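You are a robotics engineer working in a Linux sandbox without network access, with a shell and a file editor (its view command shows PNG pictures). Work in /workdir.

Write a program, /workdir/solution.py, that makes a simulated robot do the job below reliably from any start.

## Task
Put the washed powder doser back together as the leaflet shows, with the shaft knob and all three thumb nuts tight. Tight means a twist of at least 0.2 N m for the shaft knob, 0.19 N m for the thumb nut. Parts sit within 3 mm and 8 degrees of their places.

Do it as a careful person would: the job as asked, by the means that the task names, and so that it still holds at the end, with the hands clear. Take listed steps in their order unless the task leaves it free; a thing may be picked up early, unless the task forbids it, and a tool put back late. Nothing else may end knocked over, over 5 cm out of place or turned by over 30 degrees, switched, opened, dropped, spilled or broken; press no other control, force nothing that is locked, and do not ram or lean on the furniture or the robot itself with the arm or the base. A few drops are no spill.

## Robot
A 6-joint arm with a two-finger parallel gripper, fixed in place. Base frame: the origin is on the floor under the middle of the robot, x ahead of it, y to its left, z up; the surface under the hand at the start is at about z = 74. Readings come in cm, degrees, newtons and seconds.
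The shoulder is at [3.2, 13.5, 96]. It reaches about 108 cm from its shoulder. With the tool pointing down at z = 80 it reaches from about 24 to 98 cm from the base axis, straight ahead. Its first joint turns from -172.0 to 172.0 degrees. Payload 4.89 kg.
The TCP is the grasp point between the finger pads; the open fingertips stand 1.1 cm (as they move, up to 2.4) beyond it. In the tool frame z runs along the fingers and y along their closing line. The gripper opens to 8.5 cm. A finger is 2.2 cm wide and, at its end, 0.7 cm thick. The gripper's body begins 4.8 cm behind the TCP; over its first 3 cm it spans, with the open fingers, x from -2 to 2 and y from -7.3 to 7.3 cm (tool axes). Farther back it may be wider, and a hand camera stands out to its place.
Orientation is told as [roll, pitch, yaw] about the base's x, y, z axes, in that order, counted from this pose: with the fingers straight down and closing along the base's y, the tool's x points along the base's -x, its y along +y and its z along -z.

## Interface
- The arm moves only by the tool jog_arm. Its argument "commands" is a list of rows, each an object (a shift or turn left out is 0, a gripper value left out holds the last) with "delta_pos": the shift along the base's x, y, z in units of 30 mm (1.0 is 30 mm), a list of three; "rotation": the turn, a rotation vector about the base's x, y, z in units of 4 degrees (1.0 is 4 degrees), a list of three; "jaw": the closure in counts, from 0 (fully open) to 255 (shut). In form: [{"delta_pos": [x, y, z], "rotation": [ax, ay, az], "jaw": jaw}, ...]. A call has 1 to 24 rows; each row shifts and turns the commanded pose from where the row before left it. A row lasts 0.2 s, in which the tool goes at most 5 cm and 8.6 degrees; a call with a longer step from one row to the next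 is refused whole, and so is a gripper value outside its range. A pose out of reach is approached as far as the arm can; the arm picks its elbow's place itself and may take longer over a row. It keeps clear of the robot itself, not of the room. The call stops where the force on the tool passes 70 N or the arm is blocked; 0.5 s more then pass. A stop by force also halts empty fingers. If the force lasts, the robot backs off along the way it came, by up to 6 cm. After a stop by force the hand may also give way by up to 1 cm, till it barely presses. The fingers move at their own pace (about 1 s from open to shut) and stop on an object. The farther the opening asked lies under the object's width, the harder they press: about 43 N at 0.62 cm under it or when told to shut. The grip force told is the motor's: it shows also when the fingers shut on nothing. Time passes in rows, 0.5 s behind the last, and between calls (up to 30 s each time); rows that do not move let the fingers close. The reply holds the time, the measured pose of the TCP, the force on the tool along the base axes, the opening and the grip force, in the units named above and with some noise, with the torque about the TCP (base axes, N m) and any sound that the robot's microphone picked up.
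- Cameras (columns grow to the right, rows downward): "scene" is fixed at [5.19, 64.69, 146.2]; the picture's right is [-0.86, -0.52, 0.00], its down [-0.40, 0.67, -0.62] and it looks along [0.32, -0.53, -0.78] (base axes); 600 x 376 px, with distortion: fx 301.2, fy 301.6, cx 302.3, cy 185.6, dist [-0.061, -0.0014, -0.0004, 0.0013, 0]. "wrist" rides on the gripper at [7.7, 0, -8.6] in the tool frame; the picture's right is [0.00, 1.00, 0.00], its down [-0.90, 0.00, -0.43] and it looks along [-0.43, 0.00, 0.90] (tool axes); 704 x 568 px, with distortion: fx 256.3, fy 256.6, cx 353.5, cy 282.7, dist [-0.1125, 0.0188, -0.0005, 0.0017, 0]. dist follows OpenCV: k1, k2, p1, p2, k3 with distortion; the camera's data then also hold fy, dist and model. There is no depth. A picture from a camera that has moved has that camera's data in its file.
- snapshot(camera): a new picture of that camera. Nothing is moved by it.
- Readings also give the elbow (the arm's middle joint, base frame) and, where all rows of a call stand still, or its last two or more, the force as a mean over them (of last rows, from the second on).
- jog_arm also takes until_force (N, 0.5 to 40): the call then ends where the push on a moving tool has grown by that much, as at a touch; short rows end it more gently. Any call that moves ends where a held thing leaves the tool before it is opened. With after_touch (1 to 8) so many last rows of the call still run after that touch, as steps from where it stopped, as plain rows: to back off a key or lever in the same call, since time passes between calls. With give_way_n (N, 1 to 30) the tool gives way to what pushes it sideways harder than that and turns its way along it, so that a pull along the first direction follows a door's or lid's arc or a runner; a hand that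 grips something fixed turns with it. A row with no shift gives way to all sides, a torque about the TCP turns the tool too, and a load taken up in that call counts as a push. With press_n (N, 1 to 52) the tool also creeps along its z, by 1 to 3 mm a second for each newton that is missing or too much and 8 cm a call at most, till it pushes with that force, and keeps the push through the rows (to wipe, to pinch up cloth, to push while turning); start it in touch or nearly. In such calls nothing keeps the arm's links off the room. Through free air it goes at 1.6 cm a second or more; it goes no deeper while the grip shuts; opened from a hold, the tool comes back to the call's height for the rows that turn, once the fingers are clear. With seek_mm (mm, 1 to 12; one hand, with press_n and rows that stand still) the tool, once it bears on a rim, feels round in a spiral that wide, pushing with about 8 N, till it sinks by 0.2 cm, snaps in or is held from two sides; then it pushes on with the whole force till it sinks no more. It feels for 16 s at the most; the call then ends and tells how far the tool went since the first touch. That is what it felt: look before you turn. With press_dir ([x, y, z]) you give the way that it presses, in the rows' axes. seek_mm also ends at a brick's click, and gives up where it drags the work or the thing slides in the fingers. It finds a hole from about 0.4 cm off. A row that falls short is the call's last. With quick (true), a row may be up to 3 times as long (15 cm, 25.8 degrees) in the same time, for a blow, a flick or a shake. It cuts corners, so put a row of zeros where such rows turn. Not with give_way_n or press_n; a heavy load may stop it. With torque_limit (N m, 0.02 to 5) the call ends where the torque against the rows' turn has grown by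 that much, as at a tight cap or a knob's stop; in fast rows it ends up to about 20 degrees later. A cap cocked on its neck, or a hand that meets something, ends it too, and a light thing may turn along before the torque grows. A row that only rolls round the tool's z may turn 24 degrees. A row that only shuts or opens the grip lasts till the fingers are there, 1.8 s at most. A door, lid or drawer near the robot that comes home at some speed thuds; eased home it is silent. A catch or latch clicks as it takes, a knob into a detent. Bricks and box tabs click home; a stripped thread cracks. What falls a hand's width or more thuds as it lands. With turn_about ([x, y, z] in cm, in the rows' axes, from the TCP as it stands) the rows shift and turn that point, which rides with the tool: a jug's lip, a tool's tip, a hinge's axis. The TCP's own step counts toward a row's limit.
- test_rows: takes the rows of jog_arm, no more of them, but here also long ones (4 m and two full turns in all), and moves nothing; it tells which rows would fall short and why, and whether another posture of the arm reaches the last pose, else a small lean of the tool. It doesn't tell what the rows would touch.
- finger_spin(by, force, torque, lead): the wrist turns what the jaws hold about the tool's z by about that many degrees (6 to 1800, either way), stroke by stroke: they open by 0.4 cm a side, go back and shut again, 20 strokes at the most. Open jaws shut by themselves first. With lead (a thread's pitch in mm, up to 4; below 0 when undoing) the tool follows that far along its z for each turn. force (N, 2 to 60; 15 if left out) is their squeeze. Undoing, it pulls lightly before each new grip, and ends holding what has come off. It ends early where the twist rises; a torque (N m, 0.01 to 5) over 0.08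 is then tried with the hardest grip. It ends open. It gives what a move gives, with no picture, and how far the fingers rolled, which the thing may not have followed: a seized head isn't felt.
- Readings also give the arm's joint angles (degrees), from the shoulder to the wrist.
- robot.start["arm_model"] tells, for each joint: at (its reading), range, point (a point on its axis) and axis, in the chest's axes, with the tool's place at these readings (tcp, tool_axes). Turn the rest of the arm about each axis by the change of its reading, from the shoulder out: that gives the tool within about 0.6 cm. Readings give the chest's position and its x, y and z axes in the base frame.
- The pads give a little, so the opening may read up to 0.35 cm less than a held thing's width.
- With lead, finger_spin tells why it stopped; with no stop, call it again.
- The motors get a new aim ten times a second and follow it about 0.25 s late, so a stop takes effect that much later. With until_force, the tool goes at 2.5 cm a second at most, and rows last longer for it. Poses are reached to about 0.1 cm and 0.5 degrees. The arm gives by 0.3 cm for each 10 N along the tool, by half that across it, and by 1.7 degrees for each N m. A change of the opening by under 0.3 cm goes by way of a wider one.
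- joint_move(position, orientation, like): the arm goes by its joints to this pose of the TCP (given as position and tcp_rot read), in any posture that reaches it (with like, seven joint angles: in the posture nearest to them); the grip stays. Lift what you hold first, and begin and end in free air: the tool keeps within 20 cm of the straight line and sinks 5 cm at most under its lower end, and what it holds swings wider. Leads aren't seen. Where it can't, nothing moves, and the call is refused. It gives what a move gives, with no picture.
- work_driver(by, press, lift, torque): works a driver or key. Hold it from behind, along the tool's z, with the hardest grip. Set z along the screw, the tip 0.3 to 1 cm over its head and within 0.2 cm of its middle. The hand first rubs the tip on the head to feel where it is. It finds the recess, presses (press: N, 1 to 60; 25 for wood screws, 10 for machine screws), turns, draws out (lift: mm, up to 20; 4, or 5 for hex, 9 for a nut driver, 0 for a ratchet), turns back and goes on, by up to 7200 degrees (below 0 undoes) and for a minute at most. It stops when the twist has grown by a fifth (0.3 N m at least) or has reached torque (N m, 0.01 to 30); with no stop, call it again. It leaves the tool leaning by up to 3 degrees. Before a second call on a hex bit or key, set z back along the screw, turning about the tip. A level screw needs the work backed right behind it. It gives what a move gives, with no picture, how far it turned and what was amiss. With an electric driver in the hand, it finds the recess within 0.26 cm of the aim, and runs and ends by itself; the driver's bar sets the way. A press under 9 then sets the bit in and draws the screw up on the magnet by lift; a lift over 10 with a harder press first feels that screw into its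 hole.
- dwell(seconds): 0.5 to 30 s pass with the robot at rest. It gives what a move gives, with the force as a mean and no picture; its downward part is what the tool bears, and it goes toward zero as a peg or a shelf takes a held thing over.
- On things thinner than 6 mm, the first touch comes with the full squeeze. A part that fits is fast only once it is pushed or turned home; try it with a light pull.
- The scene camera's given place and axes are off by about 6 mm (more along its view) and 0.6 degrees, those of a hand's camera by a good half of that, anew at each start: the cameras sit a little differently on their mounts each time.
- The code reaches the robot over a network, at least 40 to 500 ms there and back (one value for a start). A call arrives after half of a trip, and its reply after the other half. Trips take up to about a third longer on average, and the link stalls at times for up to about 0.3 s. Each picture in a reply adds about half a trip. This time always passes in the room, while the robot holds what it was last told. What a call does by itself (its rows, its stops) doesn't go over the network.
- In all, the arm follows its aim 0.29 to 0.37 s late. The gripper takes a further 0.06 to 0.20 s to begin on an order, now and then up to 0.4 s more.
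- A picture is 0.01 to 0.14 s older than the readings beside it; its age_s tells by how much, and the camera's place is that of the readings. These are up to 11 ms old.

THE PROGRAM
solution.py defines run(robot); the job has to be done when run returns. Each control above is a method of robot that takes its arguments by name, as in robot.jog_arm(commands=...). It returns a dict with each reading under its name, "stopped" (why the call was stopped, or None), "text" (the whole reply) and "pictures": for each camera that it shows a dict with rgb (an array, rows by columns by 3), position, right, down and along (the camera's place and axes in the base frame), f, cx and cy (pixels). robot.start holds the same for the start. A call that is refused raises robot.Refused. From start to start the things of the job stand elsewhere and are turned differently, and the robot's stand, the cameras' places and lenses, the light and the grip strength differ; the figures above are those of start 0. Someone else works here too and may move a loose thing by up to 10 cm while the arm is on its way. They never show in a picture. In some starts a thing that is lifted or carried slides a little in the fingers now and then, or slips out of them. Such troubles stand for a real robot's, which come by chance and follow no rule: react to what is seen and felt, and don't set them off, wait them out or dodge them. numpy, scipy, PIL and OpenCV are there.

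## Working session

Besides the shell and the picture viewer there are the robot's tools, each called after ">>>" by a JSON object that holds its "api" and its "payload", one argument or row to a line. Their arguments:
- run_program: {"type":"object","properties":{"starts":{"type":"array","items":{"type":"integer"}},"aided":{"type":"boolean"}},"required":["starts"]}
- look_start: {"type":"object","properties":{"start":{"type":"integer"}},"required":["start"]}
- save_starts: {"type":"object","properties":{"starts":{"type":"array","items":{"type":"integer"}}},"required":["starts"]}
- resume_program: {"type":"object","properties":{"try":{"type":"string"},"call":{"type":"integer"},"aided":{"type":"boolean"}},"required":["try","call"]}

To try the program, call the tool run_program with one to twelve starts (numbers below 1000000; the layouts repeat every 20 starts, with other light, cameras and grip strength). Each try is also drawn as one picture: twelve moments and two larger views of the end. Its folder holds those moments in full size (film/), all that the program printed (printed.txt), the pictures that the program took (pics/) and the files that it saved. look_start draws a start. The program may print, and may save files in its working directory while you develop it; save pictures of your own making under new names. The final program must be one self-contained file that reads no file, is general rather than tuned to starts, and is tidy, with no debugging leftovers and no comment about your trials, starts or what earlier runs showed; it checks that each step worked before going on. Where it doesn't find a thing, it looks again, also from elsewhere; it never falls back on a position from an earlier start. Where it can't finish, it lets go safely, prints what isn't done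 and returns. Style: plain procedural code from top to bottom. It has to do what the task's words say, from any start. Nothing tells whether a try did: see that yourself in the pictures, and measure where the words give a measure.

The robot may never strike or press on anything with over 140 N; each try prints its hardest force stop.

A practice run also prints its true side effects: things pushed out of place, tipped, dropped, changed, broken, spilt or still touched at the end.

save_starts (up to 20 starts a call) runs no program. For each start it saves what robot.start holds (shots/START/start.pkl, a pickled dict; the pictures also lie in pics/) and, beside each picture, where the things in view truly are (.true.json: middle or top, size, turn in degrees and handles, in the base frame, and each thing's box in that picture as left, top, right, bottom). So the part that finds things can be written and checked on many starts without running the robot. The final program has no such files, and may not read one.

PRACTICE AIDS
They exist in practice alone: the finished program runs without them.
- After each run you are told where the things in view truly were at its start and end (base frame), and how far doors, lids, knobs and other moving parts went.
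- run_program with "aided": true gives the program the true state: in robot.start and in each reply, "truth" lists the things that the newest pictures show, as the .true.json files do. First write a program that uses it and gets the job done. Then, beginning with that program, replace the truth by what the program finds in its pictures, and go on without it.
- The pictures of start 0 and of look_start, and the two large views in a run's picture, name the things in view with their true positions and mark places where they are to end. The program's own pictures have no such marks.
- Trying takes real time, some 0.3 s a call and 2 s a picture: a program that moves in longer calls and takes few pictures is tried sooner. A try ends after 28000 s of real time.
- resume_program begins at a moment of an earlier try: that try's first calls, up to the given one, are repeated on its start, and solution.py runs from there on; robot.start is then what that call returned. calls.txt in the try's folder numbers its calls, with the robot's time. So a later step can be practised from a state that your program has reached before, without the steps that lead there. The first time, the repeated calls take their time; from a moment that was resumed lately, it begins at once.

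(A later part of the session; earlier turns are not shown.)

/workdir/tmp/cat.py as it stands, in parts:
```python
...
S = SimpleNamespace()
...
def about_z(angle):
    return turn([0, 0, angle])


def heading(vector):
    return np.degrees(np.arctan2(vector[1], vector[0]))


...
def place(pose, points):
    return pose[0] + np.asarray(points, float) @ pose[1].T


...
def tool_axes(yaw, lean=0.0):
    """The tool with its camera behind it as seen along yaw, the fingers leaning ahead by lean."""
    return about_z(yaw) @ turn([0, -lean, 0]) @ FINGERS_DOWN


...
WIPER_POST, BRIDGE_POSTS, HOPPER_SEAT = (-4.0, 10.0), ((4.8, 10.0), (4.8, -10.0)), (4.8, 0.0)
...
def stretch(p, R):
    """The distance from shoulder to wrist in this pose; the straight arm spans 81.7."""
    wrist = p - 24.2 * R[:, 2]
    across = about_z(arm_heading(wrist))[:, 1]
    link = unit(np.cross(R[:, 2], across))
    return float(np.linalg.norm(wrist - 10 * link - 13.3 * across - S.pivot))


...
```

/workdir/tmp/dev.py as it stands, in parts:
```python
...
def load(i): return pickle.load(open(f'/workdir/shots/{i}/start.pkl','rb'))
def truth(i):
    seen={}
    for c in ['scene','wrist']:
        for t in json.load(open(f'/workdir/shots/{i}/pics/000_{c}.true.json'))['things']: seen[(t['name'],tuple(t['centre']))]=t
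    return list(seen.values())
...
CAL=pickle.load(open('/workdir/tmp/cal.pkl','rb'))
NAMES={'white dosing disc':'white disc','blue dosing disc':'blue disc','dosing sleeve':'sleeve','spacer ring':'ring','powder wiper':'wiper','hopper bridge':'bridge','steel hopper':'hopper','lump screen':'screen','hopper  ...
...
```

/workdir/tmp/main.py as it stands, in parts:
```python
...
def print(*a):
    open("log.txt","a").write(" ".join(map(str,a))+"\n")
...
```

View /workdir/tmp/v.png

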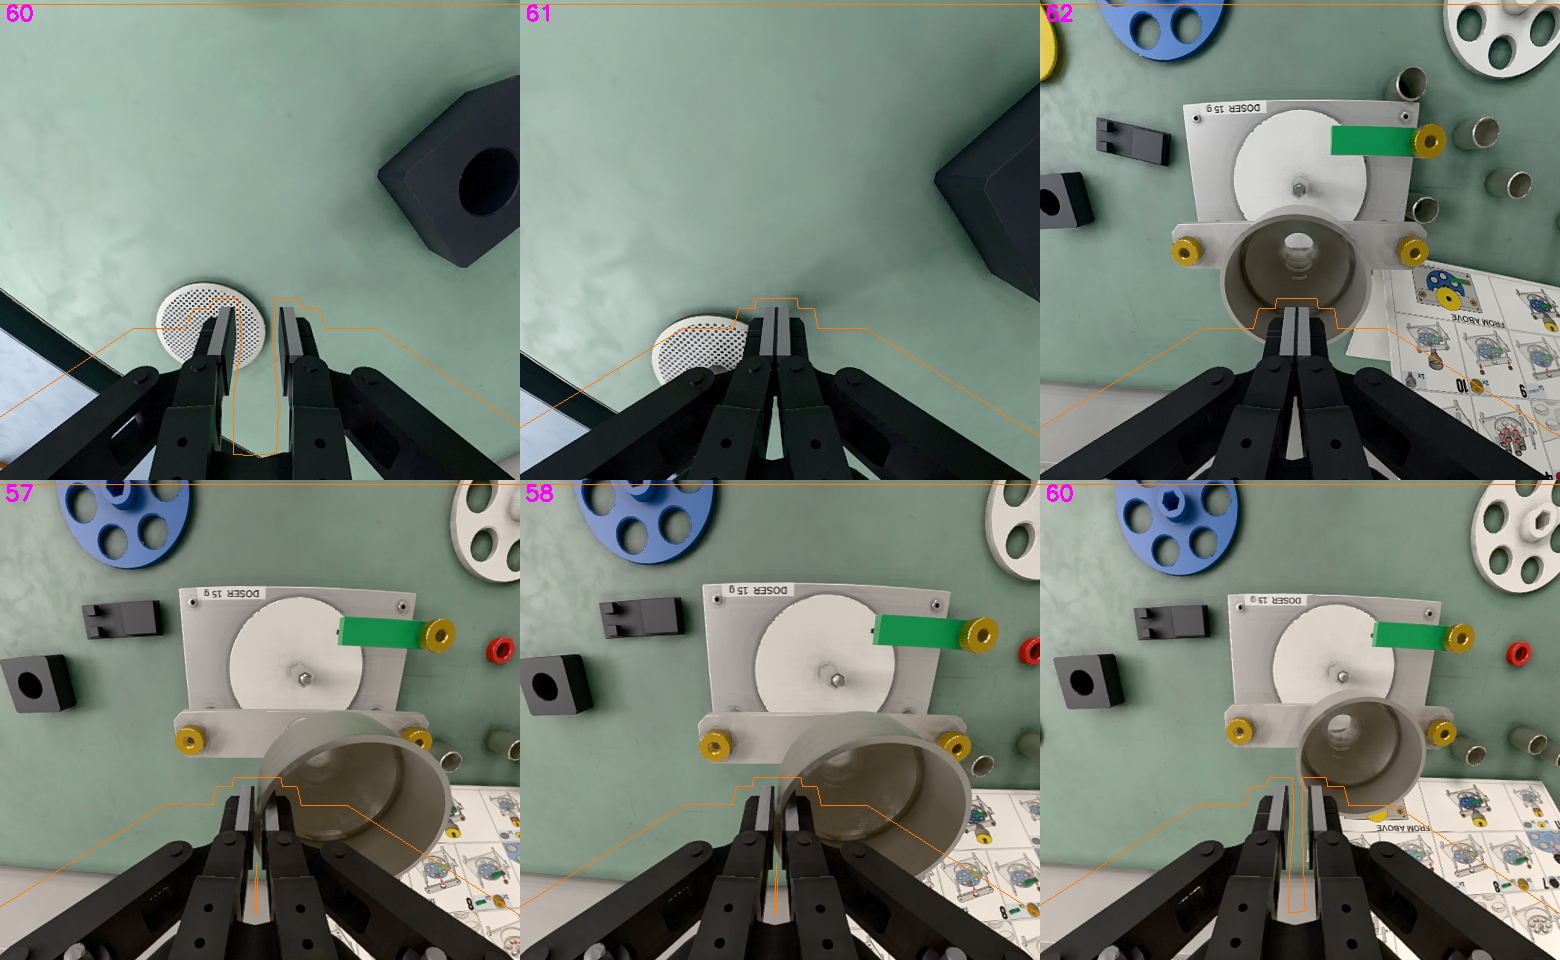

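```bash
cd /workdir && cat > tmp/t15.py <<'P'
exec(open('/workdir/tmp/dev.py').read())
B=pickle.load(open('/workdir/tmp/bases.pkl','rb')); print(type(B))
for i in range(20):
    st=load(i); S.pivot=np.add(st['arm_model']['point'][0],st['chest position'])
    b=CAL[i][0] if i in CAL else B[i]
    b=b if len(b)==2 and hasattr(b[1],'shape') and b[1].shape==(3,3) else b[1]
    if b[1][:,0]@(b[0]-S.pivot)<0: b=b[0],b[1]@about_z(180)
    R=tool_axes(0)
    print(i,S.pivot,b[0].round(1),round(heading(b[1][:,0])),[round(stretch(place(b,(*at,z)),R),1) for at,z in((BRIDGE_POSTS[0],15),(BRIDGE_POSTS[0],17.5),(BRIDGE_POSTS[1],15),(BRIDGE_POSTS[1],17.5),(WIPER_POST,17),(HOPPER_SEAT,26),((0,0),17))], 'parts',round(max(stretch(np.r_[t['centre'][:2],77],R) for t in truth(i) if t['name'] in NAMES),1))
P
OMP_NUM_THREADS=1 python3 tmp/t15.py
```

```text
<class 'dict'>
0 [ 6.  0. 96.] [54. 25. 74.] 0 [54.7, 55.5, 46.5, 47.5, 48.6, 54.7, 46.6] parts 74.9
1 [ 5.98  0.   96.  ] [ 59.3 -31.1  74. ] -45 [60.6, 61.4, 56.1, 56.9, 53.5, 61.8, 53.8] parts 71.4
2 [ 6.    0.   95.99] [ 73.5 -31.1  74. ] -45 [73.6, 74.2, 67.2, 67.9, 66.5, 73.4, 66.0] parts 88.9
3 [ 6.  0. 96.] [ 63. -27.  74.] -45 [62.5, 63.3, 56.5, 57.3, 55.6, 63.0, 55.1] parts 78.2
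4 [ 5.99  0.   96.  ] [53.5 15.  74. ] 0 [49.5, 50.4, 44.3, 45.3, 42.9, 51.2, 42.6] parts 68.7
5 [ 6.  0. 96.] [ 66.  -24.5  74. ] -45 [64.6, 65.3, 57.6, 58.4, 57.8, 64.5, 56.8] parts 79.6
6 [ 6.01  0.01 95.99] [ 55.5 -28.   74. ] -45 [56.0, 56.8, 51.3, 52.2, 49.0, 57.5, 49.2] parts 69.6
7 [ 5.99  0.01 96.  ] [ 52.2 -31.2  74. ] -45 [54.4, 55.3, 51.0, 51.9, 47.2, 56.6, 48.2] parts 66.9
8 [ 6.02  0.01 95.98] [ 48.7 -34.7  74. ] -45 [53.0, 53.8, 51.2, 52.1, 45.6, 55.9, 47.5] parts 63.1
9 [ 6.01  0.01 96.  ] [ 48.7 -34.7  74. ] -45 [53.0, 53.9, 51.2, 52.1, 45.7, 55.9, 47.5] parts 62.6
10 [ 5.98  0.   95.99] [ 59.5 -24.   74. ] -45 [58.4, 59.2, 52.0, 52.9, 51.7, 58.9, 50.9] parts 75.1
11 [ 6.    0.01 95.99] [ 52. -31.  74.] -45 [54.1, 55.0, 50.8, 51.7, 47.0, 56.3, 47.9] parts 69.1
12 [ 6.01  0.   96.02] [69. 30. 74.] 0 [69.8, 70.4, 61.9, 62.6, 63.1, 69.0, 61.6] parts 93.9
13 [ 5.99  0.   96.  ] [ 59.4 -24.1  74. ] -45 [58.3, 59.1, 52.0, 52.9, 51.6, 58.9, 50.8] parts 73.1
14 [ 5.99  0.   96.02] [ 59.5 -38.   74. ] -45 [63.7, 64.5, 60.7, 61.5, 56.2, 65.5, 57.6] parts 70.6
15 [ 5.98  0.   96.  ] [ 55.9 -34.6  74. ] -45 [59.1, 59.9, 55.9, 56.7, 51.7, 61.0, 52.9] parts 74.6
16 [ 6.02  0.01 96.  ] [ 62.  -27.5  74. ] -45 [61.8, 62.5, 56.0, 56.8, 54.8, 62.3, 54.4] parts 71.7
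17 [ 5.98  0.   95.99] [ 63.  -27.5  74. ] -45 [62.7, 63.5, 56.8, 57.6, 55.8, 63.2, 55.3] parts 80.5
18 [ 6.    0.01 96.  ] [ 59.4 -66.5  74. ] -45 [80.4, 81.0, 82.4, 83.0, 72.3, 83.9, 76.7] parts 89.8
19 [ 6.    0.   96.01] [ 52. -38.  74.] -45 [57.4, 58.2, 55.7, 56.5, 49.9, 60.1, 51.8] parts 65.0
```

```bash
cd /workdir; ls -la . src tmp | head -100; cat build.sh; wc -l src/*.py
```

```text
.:
total 96
drwxr-xr-x  9 agent agent  4096 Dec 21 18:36 .
drwxr-xr-x 22 root  root   4096 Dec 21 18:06 ..
drwxr-xr-x  2 agent agent  4096 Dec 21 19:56 __pycache__
-rwxr-xr-x  1 agent agent   613 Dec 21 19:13 build.sh
drwxr-xr-x  2 agent agent  4096 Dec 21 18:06 pics
drwxr-xr-x 30 agent agent  4096 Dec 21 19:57 runs
drwxr-xr-x 22 agent agent  4096 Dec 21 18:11 shots
-rw-r--r--  1 agent agent 56473 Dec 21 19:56 solution.py
drwxr-xr-x  2 agent agent  4096 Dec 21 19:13 src
drwxr-xr-x  3 agent agent  4096 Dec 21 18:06 start0
drwxr-xr-x  2 agent agent  4096 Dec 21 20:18 tmp

src:
total 84
drwxr-xr-x 2 agent agent 4096 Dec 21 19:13 .
drwxr-xr-x 9 agent agent 4096 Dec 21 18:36 ..
-rw-r--r-- 1 agent agent 2158 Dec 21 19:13 a_core.py
-rw-r--r-- 1 agent agent 6737 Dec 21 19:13 b_pic.py
-rw-r--r-- 1 agent agent 9380 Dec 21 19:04 c_fit.py
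-rw-r--r-- 1 agent agent 9168 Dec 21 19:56 d_find.py
-rw-r--r-- 1 agent agent 4537 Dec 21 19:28 e_move.py
-rw-r--r-- 1 agent agent 9512 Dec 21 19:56 f_plan.py
-rw-r--r-- 1 agent agent 1431 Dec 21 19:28 g_seat.py
-rw-r--r-- 1 agent agent 9221 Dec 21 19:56 h_hand.py
-rw-r--r-- 1 agent agent 2476 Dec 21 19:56 z_run.py

tmp:
total 24236
drwxr-xr-x 2 agent agent    4096 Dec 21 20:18 .
drwxr-xr-x 9 agent agent    4096 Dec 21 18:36 ..
-rw-r--r-- 1 agent agent     842 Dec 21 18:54 M.pkl
-rw-r--r-- 1 agent agent  578232 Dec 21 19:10 S0.pkl
-rw-r--r-- 1 agent agent  718081 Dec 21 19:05 S1.pkl
-rw-r--r-- 1 agent agent  554328 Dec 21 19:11 S12.pkl
-rw-r--r-- 1 agent agent  503340 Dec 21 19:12 S13.pkl
-rw-r--r-- 1 agent agent  742897 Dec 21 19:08 S15.pkl
-rw-r--r-- 1 agent agent  453256 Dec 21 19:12 S18.pkl
-rw-r--r-- 1 agent agent  707833 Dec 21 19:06 S2.pkl
-rw-r--r-- 1 agent agent  577436 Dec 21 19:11 S7.pkl
-rw-r--r-- 1 agent agent  581784 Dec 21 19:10 S8.pkl
-rw-r--r-- 1 agent agent  709513 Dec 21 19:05 S9.pkl
-rw-r--r-- 1 agent agent     984 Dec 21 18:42 a.py
-rw-r--r-- 1 agent agent    3362 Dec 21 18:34 bases.pkl
-rw-r--r-- 1 agent agent    2882 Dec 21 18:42 cal.pkl
-rw-r--r-- 1 agent agent   52144 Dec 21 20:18 cat.py
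-rw-r--r-- 1 agent agent    1826 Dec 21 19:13 dbg.py
-rw-r--r-- 1 agent agent    2783 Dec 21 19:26 dev.py
-rw-r--r-- 1 agent agent     815 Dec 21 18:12 geo.py
-rw-r--r-- 1 agent agent     176 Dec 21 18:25 he4.npy
-rw-r--r-- 1 agent agent    1709 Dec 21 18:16 lib0.py
-rw-r--r-- 1 agent agent     894 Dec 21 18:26 m2.py
-rw-r--r-- 1 agent agent    1528 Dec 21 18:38 main.py
-rw-r--r-- 1 agent agent    3425 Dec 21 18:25 meas.py
-rw-r--r-- 1 agent agent     980 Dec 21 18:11 mont.py
-rw-r--r-- 1 agent agent     697 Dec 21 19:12 o1.txt
-rw-r--r-- 1 agent agent     324 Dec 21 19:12 o2.txt
-rw-r--r-- 1 agent agent 3980226 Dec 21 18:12 sc0.png
-rw-r--r-- 1 agent agent 2571531 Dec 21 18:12 sc1.png
-rw-r--r-- 1 agent agent     531 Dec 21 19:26 show.py
-rw-r--r-- 1 agent agent     177 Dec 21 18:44 t1.py
-rw-r--r-- 1 agent agent    2787 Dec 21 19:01 t10.py
-rw-r--r-- 1 agent agent    1469 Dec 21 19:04 t11.py
-rw-r--r-- 1 agent agent     490 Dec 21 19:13 t12.py
-rw-r--r-- 1 agent agent     239 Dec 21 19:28 t13.py
-rw-r--r-- 1 agent agent     448 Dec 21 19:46 t14.py
-rw-r--r-- 1 agent agent     750 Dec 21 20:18 t15.py
-rw-r--r-- 1 agent agent    1196 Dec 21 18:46 t2.py
-rw-r--r-- 1 agent agent     967 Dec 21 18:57 t3.py
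-rw-r--r-- 1 agent agent     487 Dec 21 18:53 t4.py
-rw-r--r-- 1 agent agent     899 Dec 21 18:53 t5.py
-rw-r--r-- 1 agent agent     304 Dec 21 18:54 t6.py
-rw-r--r-- 1 agent agent     862 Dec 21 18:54 t7.py
-rw-r--r-- 1 agent agent    1336 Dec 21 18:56 t8.py
-rw-r--r-- 1 agent agent    1002 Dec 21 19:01 t9.py
-rw-r--r-- 1 agent agent     805 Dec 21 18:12 tr.py
-rw-r--r-- 1 agent agent 1972343 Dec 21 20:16 v.png
-rw-r--r-- 1 agent agent 3007856 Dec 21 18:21 v2.png
-rw-r--r-- 1 agent agent  234408 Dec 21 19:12 va.png
-rw-r--r-- 1 agent agent  232596 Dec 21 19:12 vb.png
-rw-r--r-- 1 agent agent 3225245 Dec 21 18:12 wr0.png
-rw-r--r-- 1 agent agent 3236245 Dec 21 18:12 wr1.png
#!/bin/bash
# usage: build.sh [STOP [state.pkl]] | build.sh final
cd /workdir
if [ "$1" = final ]; then cat src/*.py | grep -v '#DBG$' > solution.py
else
python3 - "$@" <<'P'
import sys,glob,base64,re
src=''.join(open(f).read() for f in sorted(glob.glob('src/*.py')))
stop=sys.argv[1] if len(sys.argv)>1 else '99'
res=base64.b64encode(open(sys.argv[2],'rb').read()).decode() if len(sys.argv)>2 else ''
c0=int(re.findall(r'state_(\d+)',sys.argv[2])[0]) if res else 0
open('solution.py','w').write(src+f'\nSTOP={stop}\nCALL0={c0}\nRESUME={res!r}\n'+open('tmp/dbg.py').read())
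P
fi
python3 -m py_compile solution.py
   91 src/a_core.py
  150 src/b_pic.py
  170 src/c_fit.py
  183 src/d_find.py
  121 src/e_move.py
  186 src/f_plan.py
   31 src/g_seat.py
  206 src/h_hand.py
   55 src/z_run.py
 1193 total
```

```bash
cd /workdir; cat src/a_core.py src/b_pic.py src/c_fit.py
```

```text
"""Assembles the powder doser in the order of its leaflet.

Lengths are in cm, angles in degrees, forces in N. A pose is a pair (place, rotation matrix).
The doser's frame has its origin on the table under the shaft, x away from the label, y to the left.
"""
from types import SimpleNamespace

import cv2
import numpy as np
from scipy.spatial import Delaunay, cKDTree
from scipy.spatial.transform import Rotation

TABLE = 74.0
UP = np.array([0.0, 0.0, 1.0])
FINGERS_DOWN = np.diag([-1.0, 1.0, -1.0])
CAMERA_IN_TOOL = np.array([7.68, 0.0, -8.58])
CAMERA_SLANT = 25.5
FULL_OPENING = 8.53
SPARE = 0.9

S = SimpleNamespace()


class Hitch(Exception):
    """A step didn't go as planned."""


# ---------------------------------------------------------------- geometry

def turn(vector):
    return Rotation.from_rotvec(np.radians(vector)).as_matrix()


def turn_vector(R):
    return np.degrees(Rotation.from_matrix(R).as_rotvec())


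def about_z(angle):
    return turn([0, 0, angle])


def heading(vector):
    return np.degrees(np.arctan2(vector[1], vector[0]))


def wrap(angle, period=360):
    return (angle + period / 2) % period - period / 2


def unit(vectors):
    return vectors / np.maximum(np.linalg.norm(vectors, axis=-1, keepdims=True), 1e-9)


def apart(a, b):
    return float(np.hypot(a[0] - b[0], a[1] - b[1]))


def tilt_of(R):
    return np.degrees(np.arccos(np.clip(R[2, 2], -1, 1)))


def compose(a, b):
    return a[0] + a[1] @ b[0], a[1] @ b[1]


def invert(a):
    return -a[1].T @ a[0], a[1].T


def place(pose, points):
    return pose[0] + np.asarray(points, float) @ pose[1].T


def level_pose(x, y, z, yaw=0.0):
    return np.array([x, y, z], float), about_z(yaw)


def tool_axes(yaw, lean=0.0):
    """The tool with its camera behind it as seen along yaw, the fingers leaning ahead by lean."""
    return about_z(yaw) @ turn([0, -lean, 0]) @ FINGERS_DOWN


def tip_depth(width):
    """How far the fingertips stand beyond the TCP at this opening."""
    return 2.4 + 5.715 * (np.sqrt(1 - (width / 11.43 - 0.105) ** 2) - 0.9945)


def box_corners(x, y, z):
    return np.array([[a, b, c] for a in x for b in y for c in z], float)


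# ---------------------------------------------------------------- pictures

def make_view(picture, width=None):
    """A picture with what is needed to measure in it; width is the opening, for the wrist camera."""
    view = SimpleNamespace(
        image=picture["rgb"].astype(np.float32), width=width, on_wrist=width is not None, maps={},
        origin=np.array(picture["position"], float),
        axes=Rotation.from_matrix(np.c_[picture["right"], picture["down"], picture["along"]]).as_matrix(),
        focal=np.array([picture["f"], picture.get("fy", picture["f"])]),
        centre=np.array([picture["cx"], picture["cy"]]),
        dist=np.array(picture.get("dist", [0] * 5), float))
    if view.on_wrist:
        R = view.axes @ (turn([0, -CAMERA_SLANT, 0]) @ about_z(90)).T
        view.tool = view.origin - R @ CAMERA_IN_TOOL, R
    view.free = free_of_gripper(view)
    view.colour = balanced(view)
    return view


def camera_pose(view, mount=None):
    if not view.on_wrist:
        return view.origin, view.axes
    mount = S.mount if mount is None else mount
    return view.origin + view.axes @ mount[:3], view.axes @ turn(mount[3:])


def project(view, points, mount=None):
    """Pixels of points; those that the lens can't see come out far off the picture."""
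    origin, axes = camera_pose(view, mount)
    q = (points - origin) @ axes
    depth = np.maximum(q[..., 2], 1e-3)
    x, y = q[..., 0] / depth, q[..., 1] / depth
    k1, k2, p1, p2, k3 = view.dist
    r2 = np.minimum(x * x + y * y, 5.0)
    gain = 1 + r2 * (k1 + r2 * (k2 + r2 * k3))
    u = x * gain + 2 * p1 * x * y + p2 * (r2 + 2 * x * x)
    v = y * gain + 2 * p2 * x * y + p1 * (r2 + 2 * y * y)
    return np.clip(np.stack([u, v], -1) * view.focal + view.centre, -5000, 5000)


def on_plane(view, pixels, z):
    """Where the rays through these pixels meet the level z."""
    K = np.array([[view.focal[0], 0, view.centre[0]], [0, view.focal[1], view.centre[1]], [0, 0, 1]])
    flat = cv2.undistortPointsIter(np.array(pixels, float).reshape(-1, 1, 2), K, view.dist, None, None,
                                   (cv2.TERM_CRITERIA_COUNT, 25, 0)).reshape(-1, 2)
    origin, axes = camera_pose(view)
    rays = np.c_[flat, np.ones(len(flat))] @ axes.T
    return origin + rays * ((z - origin[2]) / np.minimum(rays[:, 2:], -1e-3))


def sample(image, pixels, how=cv2.INTER_LINEAR):
    grid = pixels.reshape(-1, 1, 2) if pixels.ndim == 2 else pixels
    values = cv2.remap(image, grid.astype(np.float32), None, how)
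    return values.reshape(pixels.shape[:-1] + image.shape[2:])


def free_of_gripper(view):
    """1 where the picture shows the room, 0 where it shows the gripper."""
    free = np.ones(view.image.shape[:2], np.uint8)
    if view.on_wrist:
        half, tip = view.width / 2, tip_depth(view.width)
        pad = box_corners((-1.1, 1.1), (half - 0.05, half + 0.8), (tip - 4, tip))
        back = box_corners((-1.35, 1.35), (half + 0.4, half + 1.5), (tip - 4, tip - 1.3))
        link = np.r_[box_corners((-2, 2), (half, half + 3.1), (tip - 5.6, tip - 3.7)),
                     box_corners((-2, 2), (0.6, 7.0), (-8.0, -7.0))]
        palm = box_corners((-3.1, 3.1), (0, 4), (-8.0, -6.2))
        for corners in (pad, back, link, palm):
            for side in (1, -1):
                pixels = project(view, place(view.tool, corners * [1, side, 1]))
                cv2.fillConvexPoly(free, cv2.convexHull(pixels.astype(np.int32)), 0)
        free[480:] = 0
    free[[0, -1]] = free[:, [0, -1]] = 0
    margin = 7 if S.calibrated or not view.on_wrist else 27
    return cv2.erode(free, np.ones((margin, margin), np.uint8)).astype(np.float32)


def greenness(colour):
    return (colour[..., 1] - (colour[..., 0] + colour[..., 2]) / 2) / (colour.sum(-1) + 30)


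def balanced(view):
    """The picture scaled so that the green table has its usual colour."""
    smooth = cv2.GaussianBlur(view.image, (0, 0), 0.7)
    some = smooth[::4, ::4][view.free[::4, ::4] > 0]
    green = greenness(some)
    table = some[(green > 0.035) & (green < 0.16) & (some[:, 1] > 35)]
    if len(table) < 200:
        return smooth
    return smooth * (np.array([92, 120, 96]) / np.median(table, 0)).astype(np.float32)


def plan_grid(middle, half, step):
    """The x, y of a square of cells around middle, as an array of rows by columns by 2."""
    line = np.arange(-half, half + step / 2, step)
    return np.stack(np.meshgrid(middle[0] + line, middle[1] + line), -1)


def plan_view(view, grid, z):
    """The picture laid onto the level z: its colours, and where it shows that level."""
    pixels = project(view, np.dstack([grid, np.full(grid.shape[:2], z)]))
    return sample(view.colour, pixels), sample(view.free, pixels) > 0.99


def ramp(values, low, high):
    return np.clip((values - low) / (high - low), 0, 1).astype(np.float32)


def spread(image, kernel):
    return cv2.filter2D(image.astype(np.float32), -1, kernel.astype(np.float32), borderType=cv2.BORDER_CONSTANT)


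def mean_under(values, seen, kernel):
    """The mean of the seen values under a stencil, and the share of the stencil that was seen."""
    share = spread(seen, kernel / kernel.sum())
    return spread(values * seen, kernel / kernel.sum()) / np.maximum(share, 0.05), share


def table_colour(colour):
    green = greenness(colour)
    return (ramp(green, 0.025, 0.05) * ramp(green, 0.2, 0.15) * ramp(colour[..., 1], 20, 40)
            * (colour[..., 1] > 1.05 * colour[..., 0]))


def pale_colour(colour):
    return ramp(greenness(colour), 0.05, 0.025) * ramp(colour.min(-1), 70, 100)


def spot_doser(view, middle, half):
    """The best match for the doser's pale plate on the green table: its score and rough pose."""
    step = 0.5
    grid = plan_grid(middle, half, step)
    colour, seen = plan_view(view, grid, TABLE + 4)
    pale, table, light = pale_colour(colour), table_colour(colour), np.log(colour.sum(-1) + 30)
    stencil = plan_grid((0, 0), 19, step)
    radius = np.linalg.norm(stencil, axis=-1)
    inner, _ = mean_under(light, seen, (radius > 5) & (radius < 7))
    outer, _ = mean_under(light, seen, (radius > 7.6) & (radius < 8.5))
    best = 0, None
    for yaw in range(0, 180, 5):
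        u, v = np.moveaxis(np.abs(stencil @ about_z(yaw)[:2, :2]), -1, 0)
        outside = np.maximum(u - 8.5, v - 12.5)
        plate, share = mean_under(pale, seen, outside < -0.3)
        border, _ = mean_under(table, seen, (outside > 0.3) & (outside < 2.5))
        score = plate ** 2 * border * ramp(share, 0.3, 0.9) * (0.5 + 0.5 * ramp(inner - outer, 0, 0.15))
        cell = np.unravel_index(score.argmax(), score.shape)
        if score[cell] > best[0]:
            best = float(score[cell]), level_pose(*grid[cell], TABLE, yaw)
    return best


# ---------------------------------------------------------------- shapes, and fitting them to pictures

# Colour mixes that are high on a thing and low beside it; ANY takes every change of colour.
ANY, LIGHT, DARK, PALE = (0, 0, 0), (0.6, 0.6, 0.6), (-0.6, -0.6, -0.6), (0.9, -0.2, 0.9)
BLUE, RED, YELLOW, GREEN = (-0.6, -0.5, 1.1), (1.1, -0.7, -0.3), (1.0, 0.1, -1.1), (-1.4, 1.2, -0.2)


def wall_edges(points, normals, low, high, mix):
    """The top and foot of an upright wall, in rows: a point, the normals of its two faces, the colour mix."""
    ones = np.ones((len(points), 1))
    return np.r_[np.c_[points, high * ones, normals, 0 * ones, ones * UP, ones * mix],
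                 np.c_[points, low * ones, normals, 0 * ones, -ones * UP, ones * mix]]


def circle(radius, low, high, mix, at=(0, 0), hole=False):
    angles = np.linspace(0, 2 * np.pi, int(16 + 11 * radius), endpoint=False)
    normals = np.c_[np.cos(angles), np.sin(angles)]
    return wall_edges(at + radius * normals, -normals if hole else normals, low, high, mix)


def polygon(corners, low, high, mix, hole=False, gap=0.5):
    corners, rows = np.array(corners, float), []
    sides = np.roll(corners, -1, 0) - corners
    normals = unit(sides[:, ::-1] * [1, -1]) * (-1 if hole else 1)
    for corner, side, normal, before in zip(corners, sides, normals, np.roll(normals, 1, 0)):
        count = max(2, int(np.linalg.norm(side) / gap))
        steps = (np.arange(count)[:, None] + 1) / (count + 1)
        rows.append(wall_edges(corner + steps * side, np.tile(normal, (count, 1)), low, high, mix))
        if not hole:
            rows += [np.r_[corner, z, normal, 0, before, 0, mix] for z in np.arange(low + gap, high - gap / 2, gap)]
    return np.vstack(rows)


def rectangle(half_x, half_y):
    return [(half_x, -half_y), (half_x, half_y), (-half_x, half_y), (-half_x, -half_y)]


def six_round(radius, first=0):
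    return [radius * about_z(first + 60 * k)[:2, 0] for k in range(6)]


def star(low, high):
    angles = np.linspace(0, 2 * np.pi, 48, endpoint=False)
    points = (1.5 + 0.14 * np.cos(6 * angles))[:, None] * np.c_[np.cos(angles), np.sin(angles)]
    along = unit(np.roll(points, -1, 0) - np.roll(points, 1, 0))
    return wall_edges(points, np.c_[along[:, 1], -along[:, 0]], low, high, DARK)


def marking(corners, at, R, mix):
    """A flat figure on a face, in rows: a point, the face's normal, the way out of the figure, the colour mix."""
    points, out, face, mixes = np.split(polygon(corners, 0, 0, mix, gap=0.25), 4, axis=1)
    return np.c_[place((at, R), points), face @ R.T, out @ R.T, mixes][face[:, 2] > 0]


def shape(*outlines, posts=(), marks=()):
    """posts are round columns (x, y, radius, foot, top) whose sides show as lines."""
    return SimpleNamespace(edges=np.vstack(outlines), posts=posts, marks=np.vstack([np.empty((0, 12)), *marks]))


POCKETS = six_round(4.8)
WIPER_POST, BRIDGE_POSTS, HOPPER_SEAT = (-4.0, 10.0), ((4.8, 10.0), (4.8, -10.0)), (4.8, 0.0)
WIPER_HOLE = -3.05
BRIDGE_RIM = [(11.6, -1.4), (11.6, 1.4), (10.8, 2.2), (-10.8, 2.2),
              (-11.6, 1.4), (-11.6, -1.4), (-10.8, -2.2), (10.8, -2.2)]

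SHAPES = {
    "doser": shape(polygon(rectangle(8.5, 12.5), 3.9, 3.9, PALE), circle(7.37, 4.5, 4.5, LIGHT),
                   posts=[(*WIPER_POST, 1.0, 5.5, 10), *[(*at, 0.8, 5.5, 11) for at in BRIDGE_POSTS]]),
    "white disc": shape(circle(7.2, 0.05, 0.97, PALE), *[circle(1.645, 0.1, 0.9, PALE, at, True) for at in POCKETS]),
    "blue disc": shape(circle(7.2, 0.1, 0.75, BLUE), *[circle(1.645, 0.2, 0.7, BLUE, at, True) for at in POCKETS]),
    "ring": shape(circle(1.6, 0.12, 1.17, RED), circle(0.94, 1.17, 1.17, RED, hole=True)),
    "sleeve": shape(circle(1.6, 4.57, 4.57, LIGHT), circle(1.37, 4.57, 4.57, LIGHT, hole=True)),
    "knob": shape(star(1.0, 2.05)),
    "nut": shape(circle(1.2, 0.44, 1.57, YELLOW)),
    "wiper": shape(polygon(rectangle(4.35, 1.1), 0, 1.2, GREEN, gap=0.25), marks=[
        marking(six_round(0.8, 30), (WIPER_HOLE, 0, 1.2), np.eye(3), DARK),
        marking(six_round(0.8, 30), (WIPER_HOLE, 0, 0), turn([180, 0, 0]), DARK),
        *[marking(rectangle(1.8, 0.6), (2.2, 0.15 * side, -0.6), turn([-90 * side, 0, 0]), DARK) for side in (1, -1)]]),
    "bridge": shape(polygon(BRIDGE_RIM, 0.95, 0.95, PALE), circle(1.67, 0.8, 0.95, PALE, hole=True),
                    *[circle(0.47, 0.9, 0.9, PALE, (x, 0), True) for x in (-10, 10)]),
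    "hopper": shape(circle(4.6, 11.3, 11.3, PALE), circle(4.28, 11.3, 11.3, LIGHT, hole=True)),
    "screen": shape(circle(4.2, 0.43, 0.5, PALE)),
    "lid": shape(circle(4.7, 0.72, 0.98, YELLOW)),
}


def visible_edges(view, form, pose, mount):
    """The points of the shape's silhouette in its own frame, with their pixels, normals and colour mixes."""
    eye = place(invert(pose), camera_pose(view, mount)[0])
    points, first, second, _ = np.split(form.edges, 4, axis=1)
    grazing = ((eye - points) * first).sum(1) * ((eye - points) * second).sum(1) < 0
    facing = (unit(eye - form.marks[:, :3]) * form.marks[:, 3:6]).sum(1) > 0.55
    points, first, second, mix = np.split(np.r_[form.edges[grazing], form.marks[facing]], 4, axis=1)
    normal, along = first + second, unit(np.cross(first, second))
    normal[grazing.sum():] = second[grazing.sum():]
    for x, y, radius, low, high in form.posts:
        toward = eye[:2] - (x, y)
        for side in (1, -1):
            out = about_z(heading(toward) + side * np.degrees(np.arccos(min(1, radius / apart(eye, (x, y))))))[:, 0]
            line = np.array([(x, y, z) + radius * out for z in np.arange(low, high, 0.15)])
            points, normal = np.r_[points, line], np.r_[normal, 0 * line + out]
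            along, mix = np.r_[along, 0 * line + UP], np.r_[mix, 0 * line]
    pixels = project(view, place(pose, points), mount)
    way = project(view, place(pose, points + 0.02 * along), mount) - pixels
    across = unit(np.c_[way[:, 1], -way[:, 0]])
    opening = project(view, place(pose, points + 0.02 * normal), mount) - pixels
    across *= np.where((across * opening).sum(1, keepdims=True) < 0, -1, 1)
    seen = sample(view.free, pixels) > 0.99
    return points[seen], pixels[seen], across[seen], mix[seen]


def edge_offsets(view, pixels, across, mix, reach):
    """How far along each normal the best edge lies, in pixels, and how strong it is."""
    steps = np.arange(-reach - 1, reach + 1.01, 0.5)
    line = pixels[:, None] + steps[None, :, None] * across[:, None]
    side = 0.7 * np.c_[across[:, 1], -across[:, 0]][:, None]
    colour = (sample(view.image, line + side, cv2.INTER_CUBIC) + sample(view.image, line - side, cv2.INTER_CUBIC)) / 2
    drop = colour[:, :-2] - colour[:, 2:]
    strength = np.where(mix.any(1)[:, None], (drop * mix[:, None]).sum(2), np.linalg.norm(drop, axis=2))
    before, here, after = strength[:, :-2], strength[:, 1:-1], strength[:, 2:]
    peaks = np.where((here >= before) & (here > after), here, 0)
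    best = np.arange(len(pixels)), (peaks * np.exp(-0.5 * (steps[2:-2] / reach) ** 2)).argmax(1)
    bend = np.minimum(before[best] - 2 * here[best] + after[best], -1e-6)
    return steps[2:-2][best[1]] + np.clip(0.25 * (before[best] - after[best]) / bend, -0.3, 0.3), peaks[best]


def nudged(pose, change):
    return pose[0] + change[:3], turn(change[3:6]) @ pose[1]


ON_TABLE, FREE = (1, 1, 0, 0, 0, 10), (1, 1, 1, 10, 10, 10)


def fit(views, form, pose, slack=ON_TABLE, reaches=(5, 3, 2, 1.5), mount_slack=(0,) * 6):
    """Moves the pose (and the camera on its mount) till the shape's edges lie on those in the pictures.

    slack is how far each of the three shifts and three turns may be off. Returns the pose, the mount,
    the share of the edge points in view that found their edge, and their number.
    """
    sigma = np.r_[slack, mount_slack, 0.3].astype(float)
    state, loose = np.zeros(13), np.flatnonzero(sigma)

    def misses(x):
        now, mount = nudged(pose, x), S.mount + x[6:12]
        return np.concatenate([((project(view, place(now, points), mount) - goals) * across).sum(1) + x[12]
                               for view, points, goals, across in pairs])

    for reach in reaches:
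        pairs, weights = [], []
        for view in views:
            points, pixels, across, mix = visible_edges(view, form, nudged(pose, state), S.mount + state[6:12])
            if len(points):
                offsets, strength = edge_offsets(view, pixels, across, mix, reach)
                pairs.append((view, points, pixels + offsets[:, None] * across, across))
                weights.append(ramp(strength, 3, 12))
        if not pairs:
            return pose, S.mount, 0.0, 0
        weights = np.concatenate(weights)
        miss = misses(state)
        slopes = np.stack([(misses(state + 1e-3 * np.eye(13)[k]) - miss) / 1e-3 for k in loose], 1)
        change = np.zeros(len(loose))
        for scale in reach * np.array([1, 0.6, 0.4, 0.3, 0.25, 0.25]):
            trust = weights / (1 + ((miss + slopes @ change) / scale) ** 2) ** 2
            normal = slopes.T @ (slopes * trust[:, None]) + np.diag(sigma[loose] ** -2.0)
            change = -np.linalg.solve(normal, slopes.T @ (trust * miss) + state[loose] / sigma[loose] ** 2)
        state[loose] += change
    support = float(np.mean(weights * (np.abs(misses(state)) < 0.8)))
    return nudged(pose, state), S.mount + state[6:12], support, len(weights)
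```

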